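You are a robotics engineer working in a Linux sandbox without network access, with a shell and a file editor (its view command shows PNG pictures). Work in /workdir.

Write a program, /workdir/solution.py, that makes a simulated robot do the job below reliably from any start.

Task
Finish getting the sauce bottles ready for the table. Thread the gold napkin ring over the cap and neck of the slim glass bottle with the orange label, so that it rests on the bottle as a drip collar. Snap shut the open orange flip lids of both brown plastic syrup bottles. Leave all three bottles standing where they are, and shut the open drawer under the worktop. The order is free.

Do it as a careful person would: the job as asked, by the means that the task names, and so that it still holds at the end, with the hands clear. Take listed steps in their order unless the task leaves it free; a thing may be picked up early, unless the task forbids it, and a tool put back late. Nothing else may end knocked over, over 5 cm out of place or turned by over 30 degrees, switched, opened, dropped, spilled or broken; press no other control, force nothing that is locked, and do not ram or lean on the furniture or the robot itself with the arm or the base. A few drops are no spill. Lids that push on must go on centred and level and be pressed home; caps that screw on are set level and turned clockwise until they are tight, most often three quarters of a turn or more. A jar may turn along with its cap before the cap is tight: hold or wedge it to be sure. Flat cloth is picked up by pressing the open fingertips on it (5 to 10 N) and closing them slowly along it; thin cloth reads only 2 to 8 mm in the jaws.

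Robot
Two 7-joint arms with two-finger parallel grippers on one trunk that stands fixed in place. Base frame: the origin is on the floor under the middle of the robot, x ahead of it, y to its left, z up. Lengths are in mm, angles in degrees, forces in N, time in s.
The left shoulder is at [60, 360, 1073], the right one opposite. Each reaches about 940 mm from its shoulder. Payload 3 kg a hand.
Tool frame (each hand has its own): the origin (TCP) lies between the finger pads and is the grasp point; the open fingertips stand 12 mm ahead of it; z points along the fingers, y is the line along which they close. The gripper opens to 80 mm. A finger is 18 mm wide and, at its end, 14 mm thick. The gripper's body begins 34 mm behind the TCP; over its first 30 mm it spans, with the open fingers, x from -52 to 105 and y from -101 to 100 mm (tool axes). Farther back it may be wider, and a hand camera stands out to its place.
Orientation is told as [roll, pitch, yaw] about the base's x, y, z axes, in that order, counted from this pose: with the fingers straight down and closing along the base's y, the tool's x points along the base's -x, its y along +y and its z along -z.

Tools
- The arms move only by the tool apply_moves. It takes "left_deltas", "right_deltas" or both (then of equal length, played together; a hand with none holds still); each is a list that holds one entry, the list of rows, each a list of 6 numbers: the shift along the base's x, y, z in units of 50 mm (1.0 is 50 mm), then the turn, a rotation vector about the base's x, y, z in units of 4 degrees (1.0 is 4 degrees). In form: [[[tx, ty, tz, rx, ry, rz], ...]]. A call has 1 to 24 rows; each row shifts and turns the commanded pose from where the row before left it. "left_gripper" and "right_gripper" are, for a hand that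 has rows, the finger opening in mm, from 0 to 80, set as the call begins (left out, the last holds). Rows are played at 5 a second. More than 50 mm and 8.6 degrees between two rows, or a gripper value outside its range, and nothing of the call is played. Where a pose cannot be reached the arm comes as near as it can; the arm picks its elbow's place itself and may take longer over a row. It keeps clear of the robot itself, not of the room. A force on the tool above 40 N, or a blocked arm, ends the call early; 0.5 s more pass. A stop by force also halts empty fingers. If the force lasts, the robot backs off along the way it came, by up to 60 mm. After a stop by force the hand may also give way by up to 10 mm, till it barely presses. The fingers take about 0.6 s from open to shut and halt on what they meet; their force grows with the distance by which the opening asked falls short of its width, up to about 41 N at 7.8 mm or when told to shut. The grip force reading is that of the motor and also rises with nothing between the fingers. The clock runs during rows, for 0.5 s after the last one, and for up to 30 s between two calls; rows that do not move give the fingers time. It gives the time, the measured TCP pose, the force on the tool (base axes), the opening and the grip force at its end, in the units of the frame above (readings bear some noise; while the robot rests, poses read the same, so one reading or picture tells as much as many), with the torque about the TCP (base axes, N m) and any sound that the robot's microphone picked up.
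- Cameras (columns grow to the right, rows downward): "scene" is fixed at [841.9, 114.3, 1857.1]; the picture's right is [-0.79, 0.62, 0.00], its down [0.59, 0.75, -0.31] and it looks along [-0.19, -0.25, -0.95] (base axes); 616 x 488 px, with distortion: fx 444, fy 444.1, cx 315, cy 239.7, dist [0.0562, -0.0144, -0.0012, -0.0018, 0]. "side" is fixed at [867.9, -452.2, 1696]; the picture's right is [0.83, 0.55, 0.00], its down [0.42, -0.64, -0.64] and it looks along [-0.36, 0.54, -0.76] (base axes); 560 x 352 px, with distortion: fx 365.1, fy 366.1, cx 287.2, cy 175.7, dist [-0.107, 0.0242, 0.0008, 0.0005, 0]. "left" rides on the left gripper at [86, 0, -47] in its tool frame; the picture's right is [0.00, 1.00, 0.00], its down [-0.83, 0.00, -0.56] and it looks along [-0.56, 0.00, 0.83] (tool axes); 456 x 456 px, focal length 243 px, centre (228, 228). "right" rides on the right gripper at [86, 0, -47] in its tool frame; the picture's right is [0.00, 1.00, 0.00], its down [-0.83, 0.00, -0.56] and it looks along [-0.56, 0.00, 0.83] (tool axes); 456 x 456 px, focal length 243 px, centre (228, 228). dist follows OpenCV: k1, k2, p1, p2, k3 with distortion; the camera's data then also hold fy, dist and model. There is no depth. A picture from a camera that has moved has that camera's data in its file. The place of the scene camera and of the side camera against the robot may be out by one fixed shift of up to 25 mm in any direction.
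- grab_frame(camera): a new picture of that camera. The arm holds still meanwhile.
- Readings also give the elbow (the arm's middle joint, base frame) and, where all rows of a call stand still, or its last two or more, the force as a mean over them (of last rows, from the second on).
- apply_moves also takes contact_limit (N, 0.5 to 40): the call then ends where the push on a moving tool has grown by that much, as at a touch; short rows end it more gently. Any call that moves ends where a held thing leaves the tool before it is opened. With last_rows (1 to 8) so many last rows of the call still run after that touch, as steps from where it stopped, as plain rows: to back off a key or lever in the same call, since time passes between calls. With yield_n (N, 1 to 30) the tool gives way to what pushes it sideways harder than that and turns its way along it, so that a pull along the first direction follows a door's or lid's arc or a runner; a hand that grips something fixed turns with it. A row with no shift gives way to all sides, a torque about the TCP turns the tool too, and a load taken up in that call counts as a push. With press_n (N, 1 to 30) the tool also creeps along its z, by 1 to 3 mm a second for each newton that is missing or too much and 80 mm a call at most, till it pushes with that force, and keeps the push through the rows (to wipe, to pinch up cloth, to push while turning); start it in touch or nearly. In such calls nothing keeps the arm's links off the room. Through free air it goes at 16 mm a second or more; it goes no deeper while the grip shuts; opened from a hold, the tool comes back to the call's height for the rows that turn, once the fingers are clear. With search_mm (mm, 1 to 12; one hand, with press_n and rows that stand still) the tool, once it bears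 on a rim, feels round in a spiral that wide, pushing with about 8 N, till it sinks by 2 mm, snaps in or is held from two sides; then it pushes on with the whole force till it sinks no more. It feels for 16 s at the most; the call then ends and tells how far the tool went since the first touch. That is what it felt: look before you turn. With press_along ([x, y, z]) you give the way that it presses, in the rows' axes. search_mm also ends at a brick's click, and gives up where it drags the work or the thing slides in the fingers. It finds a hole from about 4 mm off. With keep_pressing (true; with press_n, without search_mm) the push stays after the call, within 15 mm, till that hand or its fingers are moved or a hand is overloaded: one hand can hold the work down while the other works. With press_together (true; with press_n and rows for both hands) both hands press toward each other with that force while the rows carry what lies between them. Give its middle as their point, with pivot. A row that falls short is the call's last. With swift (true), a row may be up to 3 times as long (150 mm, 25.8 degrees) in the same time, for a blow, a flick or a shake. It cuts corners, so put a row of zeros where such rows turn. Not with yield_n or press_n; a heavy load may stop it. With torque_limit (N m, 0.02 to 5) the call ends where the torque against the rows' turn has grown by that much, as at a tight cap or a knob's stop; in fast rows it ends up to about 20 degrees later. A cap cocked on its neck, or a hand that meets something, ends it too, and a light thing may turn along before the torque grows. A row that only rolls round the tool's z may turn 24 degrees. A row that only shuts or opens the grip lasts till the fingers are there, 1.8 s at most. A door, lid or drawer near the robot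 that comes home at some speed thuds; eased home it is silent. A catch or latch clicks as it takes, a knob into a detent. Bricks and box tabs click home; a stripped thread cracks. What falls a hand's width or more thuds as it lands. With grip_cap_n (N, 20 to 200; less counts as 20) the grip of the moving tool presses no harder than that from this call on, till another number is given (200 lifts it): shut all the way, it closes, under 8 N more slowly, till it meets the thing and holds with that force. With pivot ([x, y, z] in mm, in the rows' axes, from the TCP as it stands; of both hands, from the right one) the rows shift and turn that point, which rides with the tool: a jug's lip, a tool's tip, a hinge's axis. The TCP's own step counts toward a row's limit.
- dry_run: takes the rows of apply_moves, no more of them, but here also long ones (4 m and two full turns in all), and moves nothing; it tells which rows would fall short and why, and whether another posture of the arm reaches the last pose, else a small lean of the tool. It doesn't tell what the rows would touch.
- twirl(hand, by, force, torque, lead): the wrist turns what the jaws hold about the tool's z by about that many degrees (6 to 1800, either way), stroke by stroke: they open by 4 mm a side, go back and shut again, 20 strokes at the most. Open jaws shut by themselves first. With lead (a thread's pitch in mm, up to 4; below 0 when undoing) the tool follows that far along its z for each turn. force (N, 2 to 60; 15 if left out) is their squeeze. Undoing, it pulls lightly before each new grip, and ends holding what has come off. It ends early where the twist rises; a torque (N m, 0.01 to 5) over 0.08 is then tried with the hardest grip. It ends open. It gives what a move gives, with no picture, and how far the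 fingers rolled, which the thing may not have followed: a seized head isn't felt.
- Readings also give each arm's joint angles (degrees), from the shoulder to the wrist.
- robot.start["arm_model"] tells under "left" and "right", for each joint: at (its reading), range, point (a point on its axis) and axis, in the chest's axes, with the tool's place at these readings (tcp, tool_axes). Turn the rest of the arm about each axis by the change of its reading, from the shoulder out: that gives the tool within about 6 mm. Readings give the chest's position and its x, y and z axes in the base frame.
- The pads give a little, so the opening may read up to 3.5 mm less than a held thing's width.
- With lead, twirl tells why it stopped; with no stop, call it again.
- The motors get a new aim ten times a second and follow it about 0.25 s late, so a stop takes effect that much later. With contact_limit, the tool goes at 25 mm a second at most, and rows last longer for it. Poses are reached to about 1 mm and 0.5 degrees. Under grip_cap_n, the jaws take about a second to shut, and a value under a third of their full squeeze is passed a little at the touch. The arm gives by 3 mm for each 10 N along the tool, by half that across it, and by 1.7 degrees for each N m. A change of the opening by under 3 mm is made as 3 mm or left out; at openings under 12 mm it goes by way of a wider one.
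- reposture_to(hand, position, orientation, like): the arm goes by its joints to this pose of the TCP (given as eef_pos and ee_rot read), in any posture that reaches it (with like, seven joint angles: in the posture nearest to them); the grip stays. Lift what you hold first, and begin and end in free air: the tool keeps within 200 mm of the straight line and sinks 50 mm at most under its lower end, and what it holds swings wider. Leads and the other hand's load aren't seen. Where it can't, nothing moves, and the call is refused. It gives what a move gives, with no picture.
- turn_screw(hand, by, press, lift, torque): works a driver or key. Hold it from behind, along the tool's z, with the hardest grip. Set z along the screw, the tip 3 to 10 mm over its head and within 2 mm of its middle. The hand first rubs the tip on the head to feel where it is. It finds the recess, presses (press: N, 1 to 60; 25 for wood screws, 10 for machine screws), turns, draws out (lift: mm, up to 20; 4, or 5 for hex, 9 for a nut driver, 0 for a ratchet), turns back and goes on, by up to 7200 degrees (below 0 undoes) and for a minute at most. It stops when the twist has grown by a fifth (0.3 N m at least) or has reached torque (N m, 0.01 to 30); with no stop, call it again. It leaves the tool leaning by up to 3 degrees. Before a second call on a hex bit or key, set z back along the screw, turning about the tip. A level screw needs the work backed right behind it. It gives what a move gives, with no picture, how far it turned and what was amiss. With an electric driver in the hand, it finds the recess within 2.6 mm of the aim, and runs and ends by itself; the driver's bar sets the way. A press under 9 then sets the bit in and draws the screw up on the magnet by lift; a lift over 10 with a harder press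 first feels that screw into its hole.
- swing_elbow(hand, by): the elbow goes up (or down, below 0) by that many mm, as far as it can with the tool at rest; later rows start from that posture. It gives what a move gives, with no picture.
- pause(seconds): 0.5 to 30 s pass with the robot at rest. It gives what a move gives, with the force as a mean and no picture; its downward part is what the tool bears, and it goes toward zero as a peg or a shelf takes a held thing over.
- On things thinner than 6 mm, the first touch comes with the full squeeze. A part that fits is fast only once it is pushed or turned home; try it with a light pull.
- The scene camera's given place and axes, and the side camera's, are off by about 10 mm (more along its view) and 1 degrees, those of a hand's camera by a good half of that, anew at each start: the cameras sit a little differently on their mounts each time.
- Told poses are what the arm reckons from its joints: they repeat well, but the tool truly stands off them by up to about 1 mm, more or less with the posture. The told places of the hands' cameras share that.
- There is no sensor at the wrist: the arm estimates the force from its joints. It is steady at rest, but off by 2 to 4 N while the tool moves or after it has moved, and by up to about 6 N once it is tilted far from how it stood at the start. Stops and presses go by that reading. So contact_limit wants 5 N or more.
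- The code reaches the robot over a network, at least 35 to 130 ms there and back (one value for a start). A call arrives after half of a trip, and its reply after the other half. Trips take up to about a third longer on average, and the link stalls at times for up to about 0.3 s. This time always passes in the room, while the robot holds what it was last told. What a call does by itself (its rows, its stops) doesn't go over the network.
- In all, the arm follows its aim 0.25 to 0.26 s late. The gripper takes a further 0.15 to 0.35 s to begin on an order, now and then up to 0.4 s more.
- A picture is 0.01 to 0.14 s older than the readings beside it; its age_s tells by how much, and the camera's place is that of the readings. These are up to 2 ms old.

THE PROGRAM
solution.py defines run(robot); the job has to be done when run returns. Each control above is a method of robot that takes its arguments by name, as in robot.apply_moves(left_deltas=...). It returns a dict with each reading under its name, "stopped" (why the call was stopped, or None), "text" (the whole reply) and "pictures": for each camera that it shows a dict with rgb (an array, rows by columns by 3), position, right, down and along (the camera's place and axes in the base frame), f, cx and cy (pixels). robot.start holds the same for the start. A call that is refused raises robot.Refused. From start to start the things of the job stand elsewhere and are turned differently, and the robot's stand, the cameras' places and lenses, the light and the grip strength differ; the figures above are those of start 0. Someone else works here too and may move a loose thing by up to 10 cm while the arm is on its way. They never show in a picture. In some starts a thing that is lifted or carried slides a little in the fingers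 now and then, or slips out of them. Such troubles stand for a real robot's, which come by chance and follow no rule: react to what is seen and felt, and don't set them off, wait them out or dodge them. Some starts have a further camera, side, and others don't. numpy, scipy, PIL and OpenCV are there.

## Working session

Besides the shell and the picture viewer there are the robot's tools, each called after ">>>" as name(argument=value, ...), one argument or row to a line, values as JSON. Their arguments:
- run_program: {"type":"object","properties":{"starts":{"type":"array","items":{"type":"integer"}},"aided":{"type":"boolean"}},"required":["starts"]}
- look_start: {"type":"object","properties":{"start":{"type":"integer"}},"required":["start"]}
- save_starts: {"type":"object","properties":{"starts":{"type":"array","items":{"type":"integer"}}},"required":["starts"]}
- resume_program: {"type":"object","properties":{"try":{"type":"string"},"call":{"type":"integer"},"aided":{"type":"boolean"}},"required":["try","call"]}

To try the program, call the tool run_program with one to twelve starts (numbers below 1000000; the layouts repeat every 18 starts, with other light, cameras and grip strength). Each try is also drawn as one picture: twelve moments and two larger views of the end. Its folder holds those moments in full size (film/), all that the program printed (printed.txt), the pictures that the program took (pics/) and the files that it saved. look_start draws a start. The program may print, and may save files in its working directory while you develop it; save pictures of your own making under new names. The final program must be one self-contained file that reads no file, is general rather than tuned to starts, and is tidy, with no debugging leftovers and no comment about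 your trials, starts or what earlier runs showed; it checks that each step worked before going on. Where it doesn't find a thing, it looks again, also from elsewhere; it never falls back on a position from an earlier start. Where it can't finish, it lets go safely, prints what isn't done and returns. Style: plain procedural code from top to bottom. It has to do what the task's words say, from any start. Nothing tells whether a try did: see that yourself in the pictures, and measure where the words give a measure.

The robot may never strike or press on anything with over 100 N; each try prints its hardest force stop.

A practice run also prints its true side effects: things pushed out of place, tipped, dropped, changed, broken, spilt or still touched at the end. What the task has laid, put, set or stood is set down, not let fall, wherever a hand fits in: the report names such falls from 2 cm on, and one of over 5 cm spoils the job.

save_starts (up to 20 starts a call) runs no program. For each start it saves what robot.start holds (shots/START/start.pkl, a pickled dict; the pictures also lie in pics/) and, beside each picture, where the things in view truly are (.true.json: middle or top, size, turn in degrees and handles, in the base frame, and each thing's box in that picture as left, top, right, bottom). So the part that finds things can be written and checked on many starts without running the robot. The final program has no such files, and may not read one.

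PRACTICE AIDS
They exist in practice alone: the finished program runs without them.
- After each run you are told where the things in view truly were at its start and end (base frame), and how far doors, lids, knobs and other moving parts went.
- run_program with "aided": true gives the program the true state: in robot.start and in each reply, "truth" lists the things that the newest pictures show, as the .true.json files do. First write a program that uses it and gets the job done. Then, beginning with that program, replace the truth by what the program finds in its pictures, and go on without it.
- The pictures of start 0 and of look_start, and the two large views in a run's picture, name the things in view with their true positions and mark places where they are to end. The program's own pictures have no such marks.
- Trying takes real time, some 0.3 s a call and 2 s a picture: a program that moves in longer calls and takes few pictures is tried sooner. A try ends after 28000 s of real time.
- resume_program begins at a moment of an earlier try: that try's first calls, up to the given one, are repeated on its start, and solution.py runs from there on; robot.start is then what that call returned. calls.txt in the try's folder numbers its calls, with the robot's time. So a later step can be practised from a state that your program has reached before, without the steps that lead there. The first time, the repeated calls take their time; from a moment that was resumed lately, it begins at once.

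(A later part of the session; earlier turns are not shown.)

```bash
cd /workdir; mkdir -p dev; cat > dev/common.py <<'EOF'
import pickle, json, glob, os
import numpy as np, cv2
def load(s):
    return pickle.load(open(f'/workdir/shots/{s}/start.pkl','rb'))
def truth(s):
    t={}
    for f in glob.glob(f'/workdir/shots/{s}/pics/*.true.json'):
        for th in json.load(open(f))['things']:
            t[th['name']]=th
    return t
EOF
cat > dev/summ.py <<'EOF'
from common import *
import sys
for s in map(int,sys.argv[1:]):
    d=load(s); t=truth(s)
    print('==',s,list(d['pictures']),d['left_eef_pos'],d['left_ee_rot'],d['right_eef_pos'],d['right_ee_rot'],d['chest position'], {c:(p['rgb'].shape[:2],p['f']) for c,p in d['pictures'].items()})
    for n in sorted(t):
        th=dict(t[n]); th.pop('box',None); th.pop('name')
        print('   ',n,' '.join(f'{k}={v}' for k,v in th.items()))
EOF
cd dev; python3 summ.py $(seq 0 19) | sed 's/\.0\b//g'
```

```text
== 0 ['scene', 'right', 'left', 'side'] [612.1, 248, 1290.3] [0, 0, 0] [506.2, -222.5, 1332] [0, 0, 0] [0.1, 0.1, 1073] {'scene': ((488, 616), 444), 'right': ((456, 456), 243.1), 'left': ((456, 456), 243.1), 'side': ((352, 560), 365.1)}
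    lid centre=[708, 27, 1087] size=[28, 28, 18] yaw=57 tilt=0 foot_top_z=[1078, 1096]
    maple flavour bottle centre=[820, 185, 993] size=[72, 46, 166] yaw=180 tilt=0 foot_top_z=[910, 1076]
    maple flavour bottle flip lid centre=[820, 156, 1094] handles=[[820, 152, 1115]] moves=turns axis=[1, 0, 0] pivot=[820, 166, 1077] now=110 shut_open=[0, 150]
    napkin ring centre=[751, 254, 924] size=[46, 46, 28] yaw=160 tilt=0 foot_top_z=[910, 938]
    second maple flavour bottle flip lid centre=[830, -224, 1094] handles=[[830, -228, 1115]] moves=turns axis=[1, 0, 0] pivot=[830, -214, 1077] now=110 shut_open=[0, 150]
    tangy sauce bottle centre=[708, 27, 1001] size=[46, 46, 183] yaw=57 tilt=0 foot_top_z=[910, 1093]
    top end drawer centre=[703, -258, 796] handles=[[478, -258, 812]] moves=slides axis=[-1, 0, 0] now=140 shut_open=[0, 420]
== 1 ['scene', 'right', 'left', 'side'] [467.9, 129.3, 1306.9] [0, 0, 0] [613.3, -296.2, 1259.9] [0, 0, -0.2] [0.1, -0.1, 1073.1] {'scene': ((488, 616), 389), 'right': ((456, 456), 243.1), 'left': ((456, 456), 243.1), 'side': ((352, 560), 435.2)}
    blender speed dial centre=[953, -370, 985] handles=[[948, -370, 985]] moves=turns axis=[1, 0, 0] pivot=[962, -370, 985] now=0 shut_open=[0, 120]
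    maple flavour bottle centre=[830, -195, 993] size=[72, 46, 166] yaw=180 tilt=0 foot_top_z=[910, 1076]
    maple flavour bottle flip lid centre=[820, 156, 1094] handles=[[820, 152, 1115]] moves=turns axis=[1, 0, 0] pivot=[820, 166, 1077] now=110 shut_open=[0, 150]
    napkin ring centre=[786, 5, 924] size=[46, 46, 28] yaw=-146 tilt=0 foot_top_z=[910, 938]
    second maple flavour bottle flip lid centre=[830, -224, 1094] handles=[[830, -228, 1115]] moves=turns axis=[1, 0, 0] pivot=[830, -214, 1077] now=110 shut_open=[0, 150]
    tangy sauce bottle centre=[878, 69, 1001] size=[46, 46, 183] yaw=10 tilt=0 foot_top_z=[910, 1093]
    top end drawer centre=[703, -258, 796] handles=[[478, -258, 812]] moves=slides axis=[-1, 0, 0] now=140 shut_open=[0, 420]
== 2 ['scene', 'right', 'left', 'side'] [360.5, 473.6, 1336.2] [0, -0.1, 0] [520.9, 52.3, 1254] [-0.1, 0.1, 0] [0.1, -0, 1073] {'scene': ((488, 616), 490.2), 'right': ((456, 456), 243.1), 'left': ((456, 456), 243.1), 'side': ((352, 560), 435.2)}
    lid centre=[660, 556, 1087] size=[28, 28, 18] yaw=-12 tilt=0 foot_top_z=[1078, 1096]
    maple flavour bottle centre=[414, 746, 993] size=[72, 46, 166] yaw=-135 tilt=0 foot_top_z=[910, 1076]
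    maple flavour bottle flip lid centre=[434, 726, 1094] handles=[[437, 723, 1115]] moves=turns axis=[0.71, 0.71, 0] pivot=[427, 733, 1077] now=110 shut_open=[0, 150]
    napkin ring centre=[459, 572, 924] size=[46, 46, 28] yaw=62 tilt=0 foot_top_z=[910, 938]
    second maple flavour bottle flip lid centre=[710, 464, 1094] handles=[[713, 461, 1115]] moves=turns axis=[0.71, 0.71, 0] pivot=[703, 471, 1077] now=110 shut_open=[0, 150]
    tangy sauce bottle centre=[660, 556, 1001] size=[46, 46, 183] yaw=-12 tilt=0 foot_top_z=[910, 1093]
    top end drawer centre=[644, 351, 796] handles=[[485, 191, 812]] moves=slides axis=[-0.71, -0.71, 0] now=140 shut_open=[0, 420]
== 3 ['scene', 'right', 'left', 'side'] [491.2, 194.9, 1355.9] [0.1, -0.1, 0] [485.3, -197.7, 1283.9] [0, 0, 0] [0.1, 0.3, 1073] {'scene': ((488, 616), 436.1), 'right': ((456, 456), 243.1), 'left': ((456, 456), 243.1), 'side': ((352, 560), 435.2)}
    maple flavour bottle flip lid centre=[820, 206, 1094] handles=[[820, 202, 1115]] moves=turns axis=[1, 0, 0] pivot=[820, 216, 1077] now=110 shut_open=[0, 150]
    napkin ring centre=[712, 14, 924] size=[46, 46, 28] yaw=49 tilt=0 foot_top_z=[910, 938]
    second maple flavour bottle flip lid centre=[830, -174, 1094] handles=[[830, -178, 1115]] moves=turns axis=[1, 0, 0] pivot=[830, -164, 1077] now=110 shut_open=[0, 150]
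    tangy sauce bottle centre=[939, -20, 1001] size=[46, 46, 183] yaw=137 tilt=0 foot_top_z=[910, 1093]
    top end drawer centre=[703, -208, 796] handles=[[478, -208, 812]] moves=slides axis=[-1, 0, 0] now=140 shut_open=[0, 420]
== 4 ['scene', 'right', 'left', 'side'] [541.3, 208, 1337] [0, -0.1, 0] [541.6, -341.4, 1352.8] [0, 0, 0] [-0, 0.1, 1073] {'scene': ((488, 616), 378), 'right': ((456, 456), 243.1), 'left': ((456, 456), 243.1), 'side': ((352, 560), 305.4)}
    lid centre=[774, 218, 1087] size=[28, 28, 18] yaw=-102 tilt=0 foot_top_z=[1078, 1096]
    maple flavour bottle flip lid centre=[820, 106, 1094] handles=[[820, 102, 1115]] moves=turns axis=[1, 0, 0] pivot=[820, 116, 1077] now=110 shut_open=[0, 150]
    napkin ring centre=[693, -118, 924] size=[46, 46, 28] yaw=82 tilt=0 foot_top_z=[910, 938]
    second maple flavour bottle flip lid centre=[830, -274, 1094] handles=[[830, -278, 1115]] moves=turns axis=[1, 0, 0] pivot=[830, -264, 1077] now=110 shut_open=[0, 150]
    tangy sauce bottle centre=[774, 218, 1001] size=[46, 46, 183] yaw=-102 tilt=0 foot_top_z=[910, 1093]
    top end drawer centre=[703, -307, 796] handles=[[478, -307, 812]] moves=slides axis=[-1, 0, 0] now=140 shut_open=[0, 420]
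== 5 ['scene', 'right', 'left', 'side'] [300.4, 431.9, 1329.5] [0.1, 0.1, 0] [405.4, 62.2, 1328.1] [0, 0, 0] [0, -0, 1073.1] {'scene': ((488, 616), 543), 'right': ((456, 456), 243.1), 'left': ((456, 456), 243.1), 'side': ((352, 560), 355.9)}
    lid centre=[482, 449, 1087] size=[28, 28, 18] yaw=21 tilt=0 foot_top_z=[1078, 1096]
    maple flavour bottle flip lid centre=[469, 690, 1094] handles=[[472, 687, 1115]] moves=turns axis=[0.71, 0.71, 0] pivot=[462, 697, 1077] now=110 shut_open=[0, 150]
    napkin ring centre=[571, 651, 924] size=[46, 46, 28] yaw=110 tilt=0 foot_top_z=[910, 938]
    second maple flavour bottle flip lid centre=[745, 429, 1094] handles=[[748, 426, 1115]] moves=turns axis=[0.71, 0.71, 0] pivot=[738, 436, 1077] now=110 shut_open=[0, 150]
    tangy sauce bottle centre=[482, 449, 1001] size=[46, 46, 183] yaw=21 tilt=0 foot_top_z=[910, 1093]
    top end drawer centre=[680, 315, 796] handles=[[520, 156, 812]] moves=slides axis=[-0.71, -0.71, 0] now=140 shut_open=[0, 420]
== 6 ['scene', 'right', 'left', 'side'] [562.2, 153.6, 1280.8] [0.1, 0, 0] [487.8, -269.8, 1322.2] [0, 0, 0] [-0.1, -0.1, 1073.1] {'scene': ((488, 616), 541.3), 'right': ((456, 456), 243.1), 'left': ((456, 456), 243.1), 'side': ((352, 560), 354.1)}
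    lid centre=[686, 30, 1087] size=[28, 28, 18] yaw=-96 tilt=0 foot_top_z=[1078, 1096]
    maple flavour bottle centre=[820, 135, 993] size=[72, 46, 166] yaw=180 tilt=0 foot_top_z=[910, 1076]
    maple flavour bottle flip lid centre=[820, 106, 1094] handles=[[820, 102, 1115]] moves=turns axis=[1, 0, 0] pivot=[820, 116, 1077] now=110 shut_open=[0, 150]
    napkin ring centre=[822, 236, 924] size=[46, 46, 28] yaw=29 tilt=0 foot_top_z=[910, 938]
    second maple flavour bottle flip lid centre=[830, -274, 1094] handles=[[830, -278, 1115]] moves=turns axis=[1, 0, 0] pivot=[830, -264, 1077] now=110 shut_open=[0, 150]
    tangy sauce bottle centre=[686, 30, 1001] size=[46, 46, 183] yaw=-96 tilt=0 foot_top_z=[910, 1093]
    top end drawer centre=[703, -308, 796] handles=[[478, -308, 812]] moves=slides axis=[-1, 0, 0] now=140 shut_open=[0, 420]
== 7 ['scene', 'right', 'left', 'side'] [591, 230.4, 1299.7] [0, -0.1, -0.1] [615.2, -325.2, 1304.4] [-0.1, -0.1, -0.1] [0, 0.1, 1072.9] {'scene': ((488, 616), 361.5), 'right': ((456, 456), 243.1), 'left': ((456, 456), 243.1), 'side': ((352, 560), 435.2)}
    lid centre=[912, 97, 1087] size=[28, 28, 18] yaw=82 tilt=0 foot_top_z=[1078, 1096]
    maple flavour bottle centre=[830, -195, 993] size=[72, 46, 166] yaw=180 tilt=0 foot_top_z=[910, 1076]
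    maple flavour bottle flip lid centre=[820, 156, 1094] handles=[[820, 152, 1115]] moves=turns axis=[1, 0, 0] pivot=[820, 166, 1077] now=110 shut_open=[0, 150]
    napkin ring centre=[713, -76, 924] size=[46, 46, 28] yaw=-156 tilt=0 foot_top_z=[910, 938]
    second maple flavour bottle flip lid centre=[830, -224, 1094] handles=[[830, -228, 1115]] moves=turns axis=[1, 0, 0] pivot=[830, -214, 1077] now=110 shut_open=[0, 150]
    tangy sauce bottle centre=[912, 97, 1001] size=[46, 46, 183] yaw=82 tilt=0 foot_top_z=[910, 1093]
    top end drawer centre=[703, -258, 796] handles=[[478, -258, 812]] moves=slides axis=[-1, 0, 0] now=140 shut_open=[0, 420]
== 8 ['scene', 'right', 'left', 'side'] [564.4, 251.4, 1294.3] [0, 0, 0] [561.7, -289.2, 1300.1] [0, 0, 0] [0, -0, 1073] {'scene': ((488, 616), 443.6), 'right': ((456, 456), 243.1), 'left': ((456, 456), 243.1), 'side': ((352, 560), 411.9)}
    maple flavour bottle centre=[830, -145, 993] size=[72, 46, 166] yaw=180 tilt=0 foot_top_z=[910, 1076]
    maple flavour bottle flip lid centre=[820, 206, 1094] handles=[[820, 202, 1115]] moves=turns axis=[1, 0, 0] pivot=[820, 216, 1077] now=110 shut_open=[0, 150]
    napkin ring centre=[719, -53, 924] size=[46, 46, 28] yaw=141 tilt=0 foot_top_z=[910, 938]
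    second maple flavour bottle flip lid centre=[830, -174, 1094] handles=[[830, -178, 1115]] moves=turns axis=[1, 0, 0] pivot=[830, -164, 1077] now=110 shut_open=[0, 150]
    tangy sauce bottle centre=[913, -82, 1001] size=[46, 46, 183] yaw=171 tilt=0 foot_top_z=[910, 1093]
    top end drawer centre=[703, -208, 796] handles=[[478, -208, 812]] moves=slides axis=[-1, 0, 0] now=140 shut_open=[0, 420]
== 9 ['scene', 'right', 'left', 'side'] [517.4, 155.3, 1287.5] [0, 0, 0.1] [560.9, -265.2, 1330.1] [0, 0, 0] [0.1, -0.2, 1073] {'scene': ((488, 616), 539.6), 'right': ((456, 456), 243.1), 'left': ((456, 456), 243.1), 'side': ((352, 560), 435.2)}
    lid centre=[874, -80, 1087] size=[28, 28, 18] yaw=-122 tilt=0 foot_top_z=[1078, 1096]
    maple flavour bottle flip lid centre=[870, 106, 1094] handles=[[870, 102, 1115]] moves=turns axis=[1, 0, 0] pivot=[870, 116, 1077] now=110 shut_open=[0, 150]
    napkin ring centre=[750, -30, 924] size=[46, 46, 28] yaw=170 tilt=0 foot_top_z=[910, 938]
    second maple flavour bottle flip lid centre=[880, -274, 1094] handles=[[880, -278, 1115]] moves=turns axis=[1, 0, 0] pivot=[880, -264, 1077] now=110 shut_open=[0, 150]
    tangy sauce bottle centre=[874, -80, 1001] size=[46, 46, 183] yaw=-122 tilt=0 foot_top_z=[910, 1093]
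    top end drawer centre=[753, -307, 796] handles=[[528, -307, 812]] moves=slides axis=[-1, 0, 0] now=140 shut_open=[0, 420]
== 10 ['scene', 'right', 'left', 'side'] [504.9, 252.5, 1292.9] [0, 0, -0.1] [438.6, -206.8, 1305.5] [0, -0.1, 0.2] [0, 0, 1073] {'scene': ((488, 616), 476.3), 'right': ((456, 456), 243.1), 'left': ((456, 456), 243.1), 'side': ((352, 560), 367.8)}
    maple flavour bottle centre=[820, 185, 993] size=[72, 46, 166] yaw=180 tilt=0 foot_top_z=[910, 1076]
    maple flavour bottle flip lid centre=[820, 156, 1094] handles=[[820, 152, 1115]] moves=turns axis=[1, 0, 0] pivot=[820, 166, 1077] now=110 shut_open=[0, 150]
    napkin ring centre=[710, 261, 924] size=[46, 46, 28] yaw=-47 tilt=0 foot_top_z=[910, 938]
    second maple flavour bottle flip lid centre=[830, -224, 1094] handles=[[830, -228, 1115]] moves=turns axis=[1, 0, 0] pivot=[830, -214, 1077] now=110 shut_open=[0, 150]
    tangy sauce bottle centre=[860, 50, 1001] size=[46, 46, 183] yaw=174 tilt=0 foot_top_z=[910, 1093]
    top end drawer centre=[703, -258, 796] handles=[[478, -258, 812]] moves=slides axis=[-1, 0, 0] now=140 shut_open=[0, 420]
== 11 ['scene', 'right', 'left', 'side'] [449.3, 463.1, 1293] [0, -0.1, 0.1] [479.7, 72.9, 1270.7] [0, 0, 0] [-0.2, -0, 1072.9] {'scene': ((488, 616), 502.3), 'right': ((456, 456), 243.1), 'left': ((456, 456), 243.1), 'side': ((352, 560), 312.7)}
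    lid centre=[511, 639, 1087] size=[28, 28, 18] yaw=31 tilt=0 foot_top_z=[1078, 1096]
    maple flavour bottle centre=[725, 449, 993] size=[72, 46, 166] yaw=-135 tilt=0 foot_top_z=[910, 1076]
    maple flavour bottle flip lid centre=[469, 690, 1094] handles=[[472, 687, 1115]] moves=turns axis=[0.71, 0.71, 0] pivot=[462, 697, 1077] now=110 shut_open=[0, 150]
    napkin ring centre=[384, 670, 924] size=[46, 46, 28] yaw=-134 tilt=0 foot_top_z=[910, 938]
    second maple flavour bottle flip lid centre=[745, 429, 1094] handles=[[748, 426, 1115]] moves=turns axis=[0.71, 0.71, 0] pivot=[738, 436, 1077] now=110 shut_open=[0, 150]
    tangy sauce bottle centre=[511, 639, 1001] size=[46, 46, 183] yaw=31 tilt=0 foot_top_z=[910, 1093]
    top end drawer centre=[680, 315, 796] handles=[[520, 156, 812]] moves=slides axis=[-0.71, -0.71, 0] now=140 shut_open=[0, 420]
== 12 ['scene', 'right', 'left', 'side'] [448.4, 185.3, 1310.4] [0, 0.1, -0.1] [549.8, -295.8, 1267.7] [0, 0, -0.1] [0, 0.1, 1073] {'scene': ((488, 616), 561.9), 'right': ((456, 456), 243.1), 'left': ((456, 456), 243.1), 'side': ((352, 560), 406.4)}
    lid centre=[816, -3, 1087] size=[28, 28, 18] yaw=-60 tilt=0 foot_top_z=[1078, 1096]
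    maple flavour bottle flip lid centre=[870, 206, 1094] handles=[[870, 202, 1115]] moves=turns axis=[1, 0, 0] pivot=[870, 216, 1077] now=110 shut_open=[0, 150]
    napkin ring centre=[753, 132, 924] size=[46, 46, 28] yaw=-66 tilt=0 foot_top_z=[910, 938]
    second maple flavour bottle flip lid centre=[880, -174, 1094] handles=[[880, -178, 1115]] moves=turns axis=[1, 0, 0] pivot=[880, -164, 1077] now=110 shut_open=[0, 150]
    tangy sauce bottle centre=[816, -3, 1001] size=[46, 46, 183] yaw=-60 tilt=0 foot_top_z=[910, 1093]
    top end drawer centre=[753, -208, 796] handles=[[528, -208, 812]] moves=slides axis=[-1, 0, 0] now=140 shut_open=[0, 420]
== 13 ['scene', 'right', 'left', 'side'] [356.2, 392.6, 1255] [0, 0, -0.2] [404.6, 69.7, 1274.6] [0, 0, 0] [0, 0.1, 1073.1] {'scene': ((488, 616), 512.1), 'right': ((456, 456), 243.1), 'left': ((456, 456), 243.1), 'side': ((352, 560), 433.7)}
    lid centre=[660, 547, 1087] size=[28, 28, 18] yaw=130 tilt=0 foot_top_z=[1078, 1096]
    maple flavour bottle centre=[449, 711, 993] size=[72, 46, 166] yaw=-135 tilt=0 foot_top_z=[910, 1076]
    maple flavour bottle flip lid centre=[469, 690, 1094] handles=[[472, 687, 1115]] moves=turns axis=[0.71, 0.71, 0] pivot=[462, 697, 1077] now=110 shut_open=[0, 150]
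    napkin ring centre=[559, 464, 924] size=[46, 46, 28] yaw=122 tilt=0 foot_top_z=[910, 938]
    second maple flavour bottle flip lid centre=[745, 429, 1094] handles=[[748, 426, 1115]] moves=turns axis=[0.71, 0.71, 0] pivot=[738, 436, 1077] now=110 shut_open=[0, 150]
    tangy sauce bottle centre=[660, 547, 1001] size=[46, 46, 183] yaw=130 tilt=0 foot_top_z=[910, 1093]
    top end drawer centre=[680, 315, 796] handles=[[520, 156, 812]] moves=slides axis=[-0.71, -0.71, 0] now=140 shut_open=[0, 420]
== 14 ['scene', 'right', 'left', 'side'] [506.5, 156.3, 1352.2] [0, 0, 0] [485.7, -210, 1316.4] [0, 0, 0] [0, -0.1, 1073] {'scene': ((488, 616), 508.1), 'right': ((456, 456), 243.1), 'left': ((456, 456), 243.1), 'side': ((352, 560), 435.2)}
    lid centre=[700, 65, 1087] size=[28, 28, 18] yaw=-157 tilt=0 foot_top_z=[1078, 1096]
    maple flavour bottle flip lid centre=[820, 156, 1094] handles=[[820, 152, 1115]] moves=turns axis=[1, 0, 0] pivot=[820, 166, 1077] now=110 shut_open=[0, 150]
    napkin ring centre=[666, -225, 924] size=[46, 46, 28] yaw=-174 tilt=0 foot_top_z=[910, 938]
    second maple flavour bottle flip lid centre=[830, -224, 1094] handles=[[830, -228, 1115]] moves=turns axis=[1, 0, 0] pivot=[830, -214, 1077] now=110 shut_open=[0, 150]
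    tangy sauce bottle centre=[700, 65, 1001] size=[46, 46, 183] yaw=-157 tilt=0 foot_top_z=[910, 1093]
    top end drawer centre=[703, -257, 796] handles=[[478, -257, 812]] moves=slides axis=[-1, 0, 0] now=140 shut_open=[0, 420]
== 15 ['scene', 'right', 'left', 'side'] [582.9, 343.4, 1334.9] [0, 0, -0.1] [559.1, -175.7, 1293.7] [-0.1, 0, -0.1] [0.1, 0.2, 1073.1] {'scene': ((488, 616), 499.1), 'right': ((456, 456), 243.1), 'left': ((456, 456), 243.1), 'side': ((352, 560), 435.2)}
    lid centre=[747, 119, 1087] size=[28, 28, 18] yaw=75 tilt=0 foot_top_z=[1078, 1096]
    maple flavour bottle centre=[820, 285, 993] size=[72, 46, 166] yaw=180 tilt=0 foot_top_z=[910, 1076]
    maple flavour bottle flip lid centre=[820, 256, 1094] handles=[[820, 252, 1115]] moves=turns axis=[1, 0, 0] pivot=[820, 266, 1077] now=110 shut_open=[0, 150]
    napkin ring centre=[682, 292, 924] size=[46, 46, 28] yaw=79 tilt=0 foot_top_z=[910, 938]
    second maple flavour bottle flip lid centre=[830, -124, 1094] handles=[[830, -128, 1115]] moves=turns axis=[1, 0, 0] pivot=[830, -114, 1077] now=110 shut_open=[0, 150]
    tangy sauce bottle centre=[747, 119, 1001] size=[46, 46, 183] yaw=75 tilt=0 foot_top_z=[910, 1093]
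    top end drawer centre=[703, -158, 796] handles=[[478, -158, 812]] moves=slides axis=[-1, 0, 0] now=140 shut_open=[0, 420]
== 16 ['scene', 'right', 'left', 'side'] [533.7, 239.8, 1320.7] [0, 0, 0] [625.6, -295.8, 1283.3] [0, 0, -0.1] [-0.1, 0.1, 1072.9] {'scene': ((488, 616), 599.1), 'right': ((456, 456), 243.1), 'left': ((456, 456), 243.1), 'side': ((352, 560), 415.4)}
    blender lid centre=[1065, -370, 1339] size=[152, 152, 62] yaw=-90 tilt=0 foot_top_z=[1308, 1370]
    blender speed dial centre=[953, -370, 985] handles=[[948, -370, 985]] moves=turns axis=[1, 0, 0] pivot=[962, -370, 985] now=0 shut_open=[0, 120]
    lid centre=[871, -27, 1087] size=[28, 28, 18] yaw=83 tilt=0 foot_top_z=[1078, 1096]
    maple flavour bottle centre=[820, 185, 993] size=[72, 46, 166] yaw=180 tilt=0 foot_top_z=[910, 1076]
    maple flavour bottle flip lid centre=[820, 156, 1094] handles=[[820, 152, 1115]] moves=turns axis=[1, 0, 0] pivot=[820, 166, 1077] now=110 shut_open=[0, 150]
    napkin ring centre=[729, 120, 924] size=[46, 46, 28] yaw=37 tilt=0 foot_top_z=[910, 938]
    second maple flavour bottle flip lid centre=[830, -224, 1094] handles=[[830, -228, 1115]] moves=turns axis=[1, 0, 0] pivot=[830, -214, 1077] now=110 shut_open=[0, 150]
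    tangy sauce bottle centre=[871, -27, 1001] size=[46, 46, 183] yaw=83 tilt=0 foot_top_z=[910, 1093]
    top end drawer centre=[703, -258, 796] handles=[[478, -258, 812]] moves=slides axis=[-1, 0, 0] now=140 shut_open=[0, 420]
== 17 ['scene', 'right', 'left', 'side'] [617.9, 171.3, 1268.2] [0, 0, 0] [501.1, -243.4, 1274.7] [-0.1, 0, 0] [0, -0.1, 1073] {'scene': ((488, 616), 462.6), 'right': ((456, 456), 243.1), 'left': ((456, 456), 243.1), 'side': ((352, 560), 327.8)}
    lid centre=[686, -83, 1087] size=[28, 28, 18] yaw=70 tilt=0 foot_top_z=[1078, 1096]
    maple flavour bottle centre=[830, -195, 993] size=[72, 46, 166] yaw=180 tilt=0 foot_top_z=[910, 1076]
    maple flavour bottle flip lid centre=[820, 156, 1094] handles=[[820, 152, 1115]] moves=turns axis=[1, 0, 0] pivot=[820, 166, 1077] now=110 shut_open=[0, 150]
    napkin ring centre=[684, 13, 924] size=[46, 46, 28] yaw=-10 tilt=0 foot_top_z=[910, 938]
    second maple flavour bottle flip lid centre=[830, -224, 1094] handles=[[830, -228, 1115]] moves=turns axis=[1, 0, 0] pivot=[830, -214, 1077] now=110 shut_open=[0, 150]
    tangy sauce bottle centre=[686, -83, 1001] size=[46, 46, 183] yaw=70 tilt=0 foot_top_z=[910, 1093]
    top end drawer centre=[703, -258, 796] handles=[[478, -258, 812]] moves=slides axis=[-1, 0, 0] now=140 shut_open=[0, 420]
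== 18 ['scene', 'right', 'left', 'side'] [453.3, 172.8, 1306.1] [0, 0, -0.1] [564.6, -207.9, 1319.7] [0, 0, -0.1] [-0, 0.2, 1072.9] {'scene': ((488, 616), 529.7), 'right': ((456, 456), 243.1), 'left': ((456, 456), 243.1), 'side': ((352, 560), 435.2)}
    lid centre=[708, 27, 1087] size=[28, 28, 18] yaw=57 tilt=0 foot_top_z=[1078, 1096]
    maple flavour bottle centre=[830, -195, 993] size=[72, 46, 166] yaw=180 tilt=0 foot_top_z=[910, 1076]
    maple flavour bottle flip lid centre=[820, 156, 1094] handles=[[820, 152, 1115]] moves=turns axis=[1, 0, 0] pivot=[820, 166, 1077] now=110 shut_open=[0, 150]
    napkin ring centre=[751, 254, 924] size=[46, 46, 28] yaw=160 tilt=0 foot_top_z=[910, 938]
    second maple flavour bottle flip lid centre=[830, -224, 1094] handles=[[830, -228, 1115]] moves=turns axis=[1, 0, 0] pivot=[830, -214, 1077] now=110 shut_open=[0, 150]
    tangy sauce bottle centre=[708, 27, 1001] size=[46, 46, 183] yaw=57 tilt=0 foot_top_z=[910, 1093]
    top end drawer centre=[703, -258, 796] handles=[[478, -258, 812]] moves=slides axis=[-1, 0, 0] now=140 shut_open=[0, 420]
== 19 ['scene', 'right', 'left', 'side'] [561.5, 261.9, 1308.6] [0, 0, 0] [509.2, -213.6, 1253.5] [0, -0.1, -0.1] [0.1, -0, 1073] {'scene': ((488, 616), 524.5), 'right': ((456, 456), 243.1), 'left': ((456, 456), 243.1), 'side': ((352, 560), 356)}
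    lid centre=[878, 69, 1087] size=[28, 28, 18] yaw=10 tilt=0 foot_top_z=[1078, 1096]
    maple flavour bottle centre=[820, 185, 993] size=[72, 46, 166] yaw=180 tilt=0 foot_top_z=[910, 1076]
    maple flavour bottle flip lid centre=[820, 156, 1094] handles=[[820, 152, 1115]] moves=turns axis=[1, 0, 0] pivot=[820, 166, 1077] now=110 shut_open=[0, 150]
    napkin ring centre=[786, 5, 924] size=[46, 46, 28] yaw=-146 tilt=0 foot_top_z=[910, 938]
    second maple flavour bottle flip lid centre=[830, -224, 1094] handles=[[830, -228, 1115]] moves=turns axis=[1, 0, 0] pivot=[830, -214, 1077] now=110 shut_open=[0, 150]
    tangy sauce bottle centre=[878, 69, 1001] size=[46, 46, 183] yaw=10 tilt=0 foot_top_z=[910, 1093]
    top end drawer centre=[703, -258, 796] handles=[[478, -258, 812]] moves=slides axis=[-1, 0, 0] now=140 shut_open=[0, 420]
```

```bash
cd /workdir/dev; cat > sheet.py <<'EOF'
from common import *
import sys
def sheet(starts,cam,out,cols=3):
    ims=[]
    for s in starts:
        im=load(s)['pictures'][cam]['rgb'][:,:,::-1].copy()
        cv2.putText(im,str(s),(5,20),0,0.7,(0,255,0),2)
        ims.append(im)
    while len(ims)%cols: ims.append(np.zeros_like(ims[0]))
    cv2.imwrite(out,np.vstack([np.hstack(ims[i:i+cols]) for i in range(0,len(ims),cols)]))
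if __name__=='__main__':
    sheet(range(0,9),'scene','/tmp/sc_a.png'); sheet(range(9,18),'scene','/tmp/sc_b.png')
    sheet(range(0,9),'left','/tmp/l_a.png'); sheet(range(0,9),'right','/tmp/r_a.png')
EOF
python3 sheet.py
```

```text
(no output)
```

View /tmp/sc_a.png

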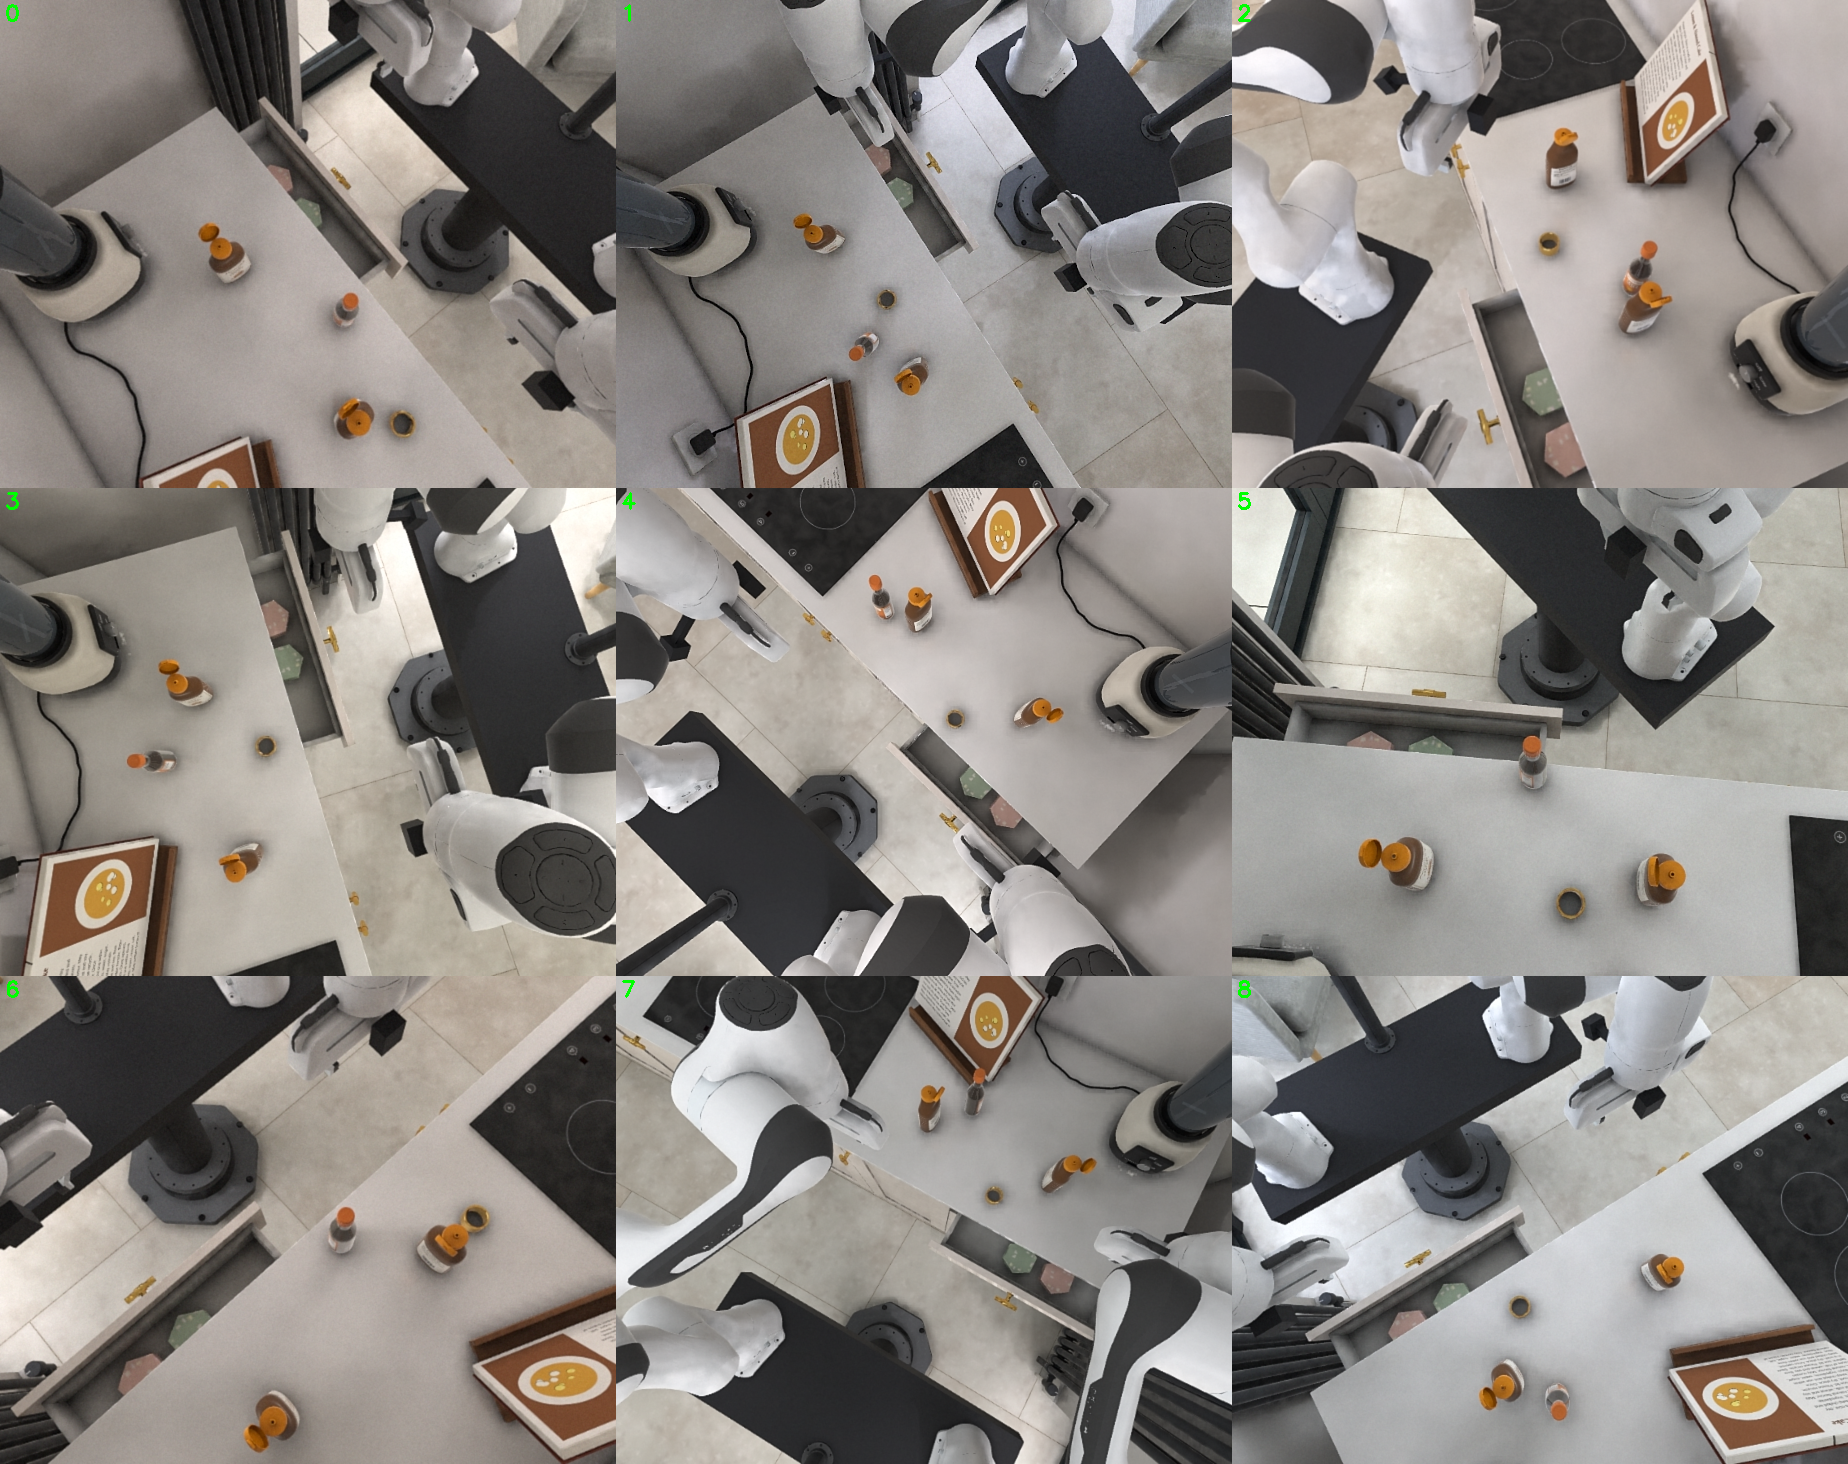

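View /tmp/l_a.png

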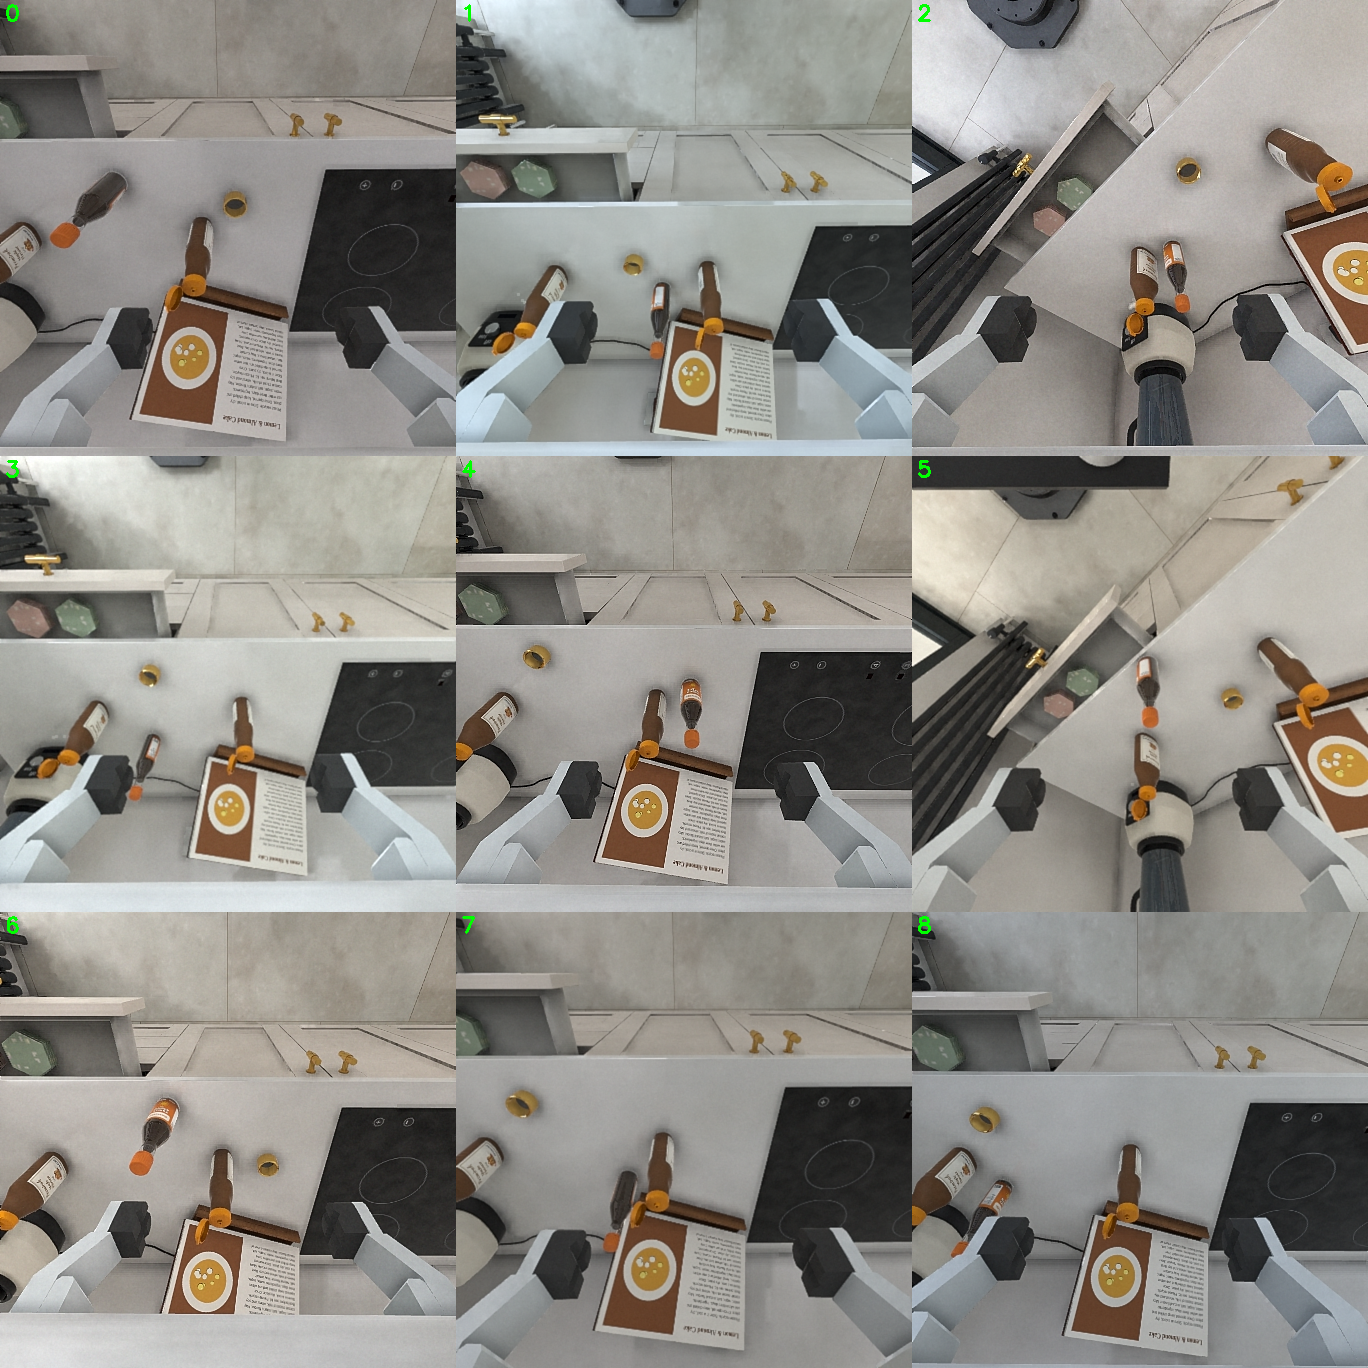

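View /tmp/r_a.png

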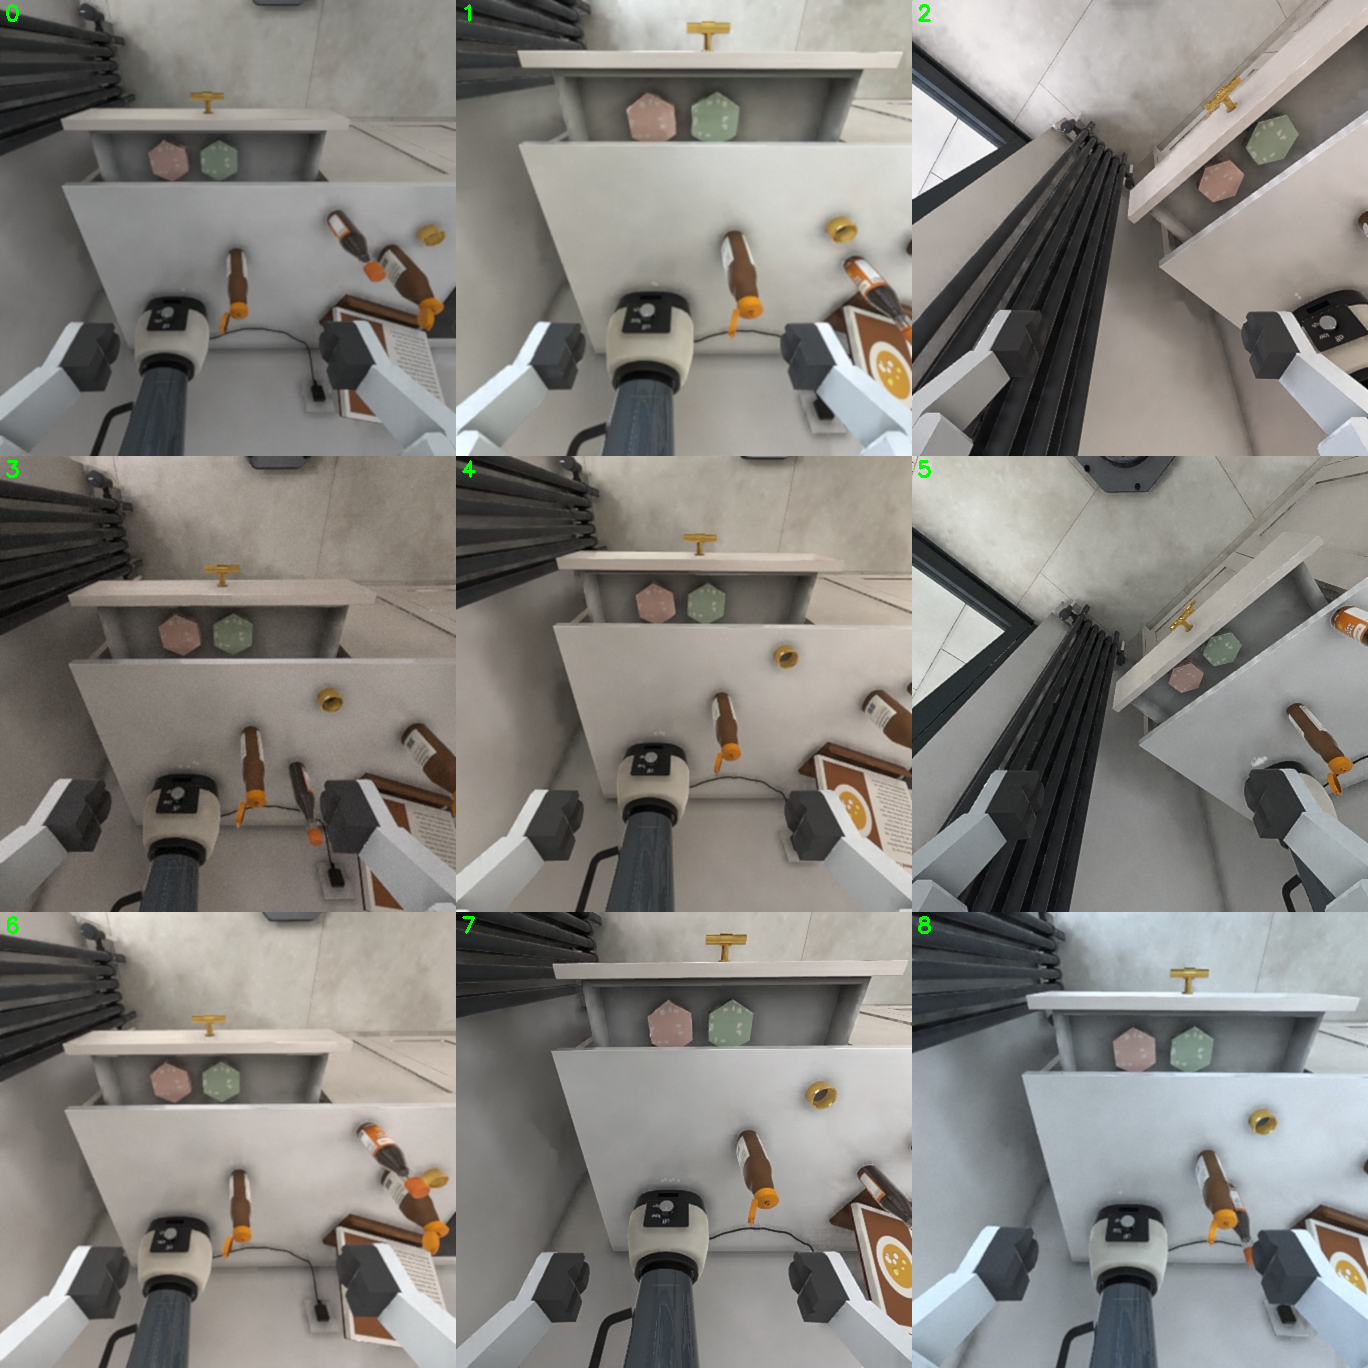

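```bash
cd /workdir/dev; cat > kin.py <<'EOF'
import numpy as np, cv2, pickle, time
from scipy.spatial.transform import Rotation as Rot
np.set_printoptions(precision=1,suppress=True,linewidth=160)
DOWN=np.diag([-1.,1.,-1.])
def rot(axis,deg): return Rot.from_euler(axis,deg,degrees=True).as_matrix()
def pose(st,h):
    return np.array(st[h+'_eef_pos'],float), rot('xyz',st[h+'_ee_rot'])@DOWN
def aim(az,tilt,roll=180):
    return rot('z',az)@rot('y',-tilt)@rot('z',roll)@DOWN
def rpy(R): return Rot.from_matrix(R@DOWN).as_euler('xyz',degrees=True)
def arm_of(st,h):
    m=st['arm_model'][h]; C=np.array(st['chest axes']).T; c=np.array(st['chest position'])
    ax=np.array(m['axis'])@C.T; ax/=np.linalg.norm(ax,axis=1)[:,None]
    return dict(at=np.array(m['at']),lim=np.array(m['range']),pt=np.array(m['point'])@C.T+c,ax=ax,tcp=C@np.array(m['tcp'])+c,R=C@np.array(m['tool_axes']).T)
def fk(a,q):
    Rs=Rot.from_rotvec(a['ax']*np.radians(q-a['at'])[:,None]).as_matrix()
    R=np.eye(3);t=np.zeros(3);P=[];A=[]
    for i in range(7):
        P.append(R@a['pt'][i]+t);A.append(R@a['ax'][i])
        t=t+R@(a['pt'][i]-Rs[i]@a['pt'][i]);R=R@Rs[i]
    return R@a['tcp']+t,R@a['R'],np.array(P),np.array(A)
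def ik(a,p,R,q,margin=3,n=100):
    q=np.array(q,float);lo=a['lim'][:,0]+margin;hi=a['lim'][:,1]-margin
    lo=lo.copy();lo[3]=28
    for _ in range(n):
        p1,R1,P,A=fk(a,q)
        e=np.r_[p-p1,200*Rot.from_matrix(R@R1.T).as_rotvec()]
        if np.linalg.norm(e)<0.2:break
        J=np.vstack([np.cross(A,p1-P).T,200*A.T])
        d=J.T@np.linalg.solve(J@J.T+100*np.eye(6),e)
        stuck=((q<=lo)&(d<0))|((q>=hi)&(d>0))
        if stuck.any():
            J[:,stuck]=0; d=J.T@np.linalg.solve(J@J.T+100*np.eye(6),e)
        d=np.degrees(d);d*=min(1,20/np.abs(d).max())
        q=np.clip(q+d,lo,hi)
    return q,np.linalg.norm(e)
S={}
def rows_to(p0,R0,p,R,step=45,turn=8):
    d=np.asarray(p,float)-p0;w=np.degrees(Rot.from_matrix(R@R0.T).as_rotvec())
    n=int(max(1,np.ceil(np.linalg.norm(d)/step),np.ceil(np.linalg.norm(w)/turn)))
    return [list(map(float,np.r_[d/50/n,w/4/n]))]*n
def show(h,tag=''):
    st=S['st']
    print(tag,'t',st['t'],st[h+'_eef_pos'],st[h+'_ee_rot'],'F',st[h+'_wrist_force'],'w',st[h+'_gripper_width'],'q',st[h+'_joint angles'],'stop',st['stopped'],[l for l in st['text'].split('\n') if not l.startswith(('left_','right_','t:','chest'))])
def go(robot,h,p,R=None,grip=None,step=45,turn=8,tag='',**kw):
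    p0,R0=pose(S['st'],h)
    if R is None:R=R0
    rows=rows_to(p0,R0,p,R,step,turn)
    if grip is not None: kw[h+'_gripper']=grip
    while rows:
        S['st']=robot.apply_moves(**{h+'_deltas':[rows[:24]]},**kw);rows=rows[24:]
        if S['st']['stopped']:break
    show(h,tag);return S['st']
def repost(robot,h,p,R,like,tag=''):
    S['st']=robot.reposture_to(hand=h,position=list(map(float,p)),orientation=list(map(float,rpy(R))),like=list(map(float,like)));show(h,tag)
LOG=[]
def snap(robot,cam,tag):
    r=robot.grab_frame(camera=cam);LOG.append((tag,cam,r));pickle.dump(LOG,open('log.pkl','wb'));return r
def things(st): return {t['name']:t for t in st['truth']}
EOF
cat > e1.py <<'EOF'
def run(robot):
    st=S['st']=robot.start;h='left';a=arm_of(st,h)
    print(type(st['truth']),str(st['truth'])[:300])
    R=aim(-10,45);p=np.array([700,254,1200.])
    q,e=ik(a,p,R,[10,0,0,90,0,45,-180]);print(q,e)
    repost(robot,h,p,R,q,'flip')
    r=snap(robot,h,'over');print(r.keys(),r['text'])
    r=go(robot,h,[690,27,1200],aim(-25,45));print(list(r['pictures']))
    snap(robot,h,'glass_top')
    go(robot,h,[708,27,1125],aim(-25,45));snap(robot,h,'glass_top2')
    go(robot,h,[790,185,1180],aim(-13,45));snap(robot,h,'syrup_top')
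    go(robot,h,[770,185,1130],aim(-13,45));snap(robot,h,'syrup_top2')
    go(robot,h,[700,270,1180],aim(-10,45))
    go(robot,h,[700,290,1020],aim(-10,45));snap(robot,h,'ring_top');snap(robot,'scene','s');snap(robot,'side','s')
    go(robot,h,[680,290,1180],aim(-10,45))
    h='right';a=arm_of(st,h)
    go(robot,h,[560,-120,1150],aim(40,30,0));snap(robot,h,'glass_side')
    go(robot,h,[640,-40,1130],aim(40,35,0));snap(robot,h,'glass_side2')
    go(robot,h,[760,-195,1130],aim(0,35,0));snap(robot,h,'syrup_side')
    go(robot,h,[600,-195,1130],aim(0,0,0))
    go(robot,h,[500,-258,1000],aim(0,0,0));snap(robot,h,'drawer')
    go(robot,h,[420,-258,900],aim(0,20,0));snap(robot,h,'drawer2')
    r=robot.dry_run(right_deltas=[[[10,0,0,0,0,0]]]);print(r)
EOF
cat kin.py e1.py > ../solution.py
```

```text
(no output)
```

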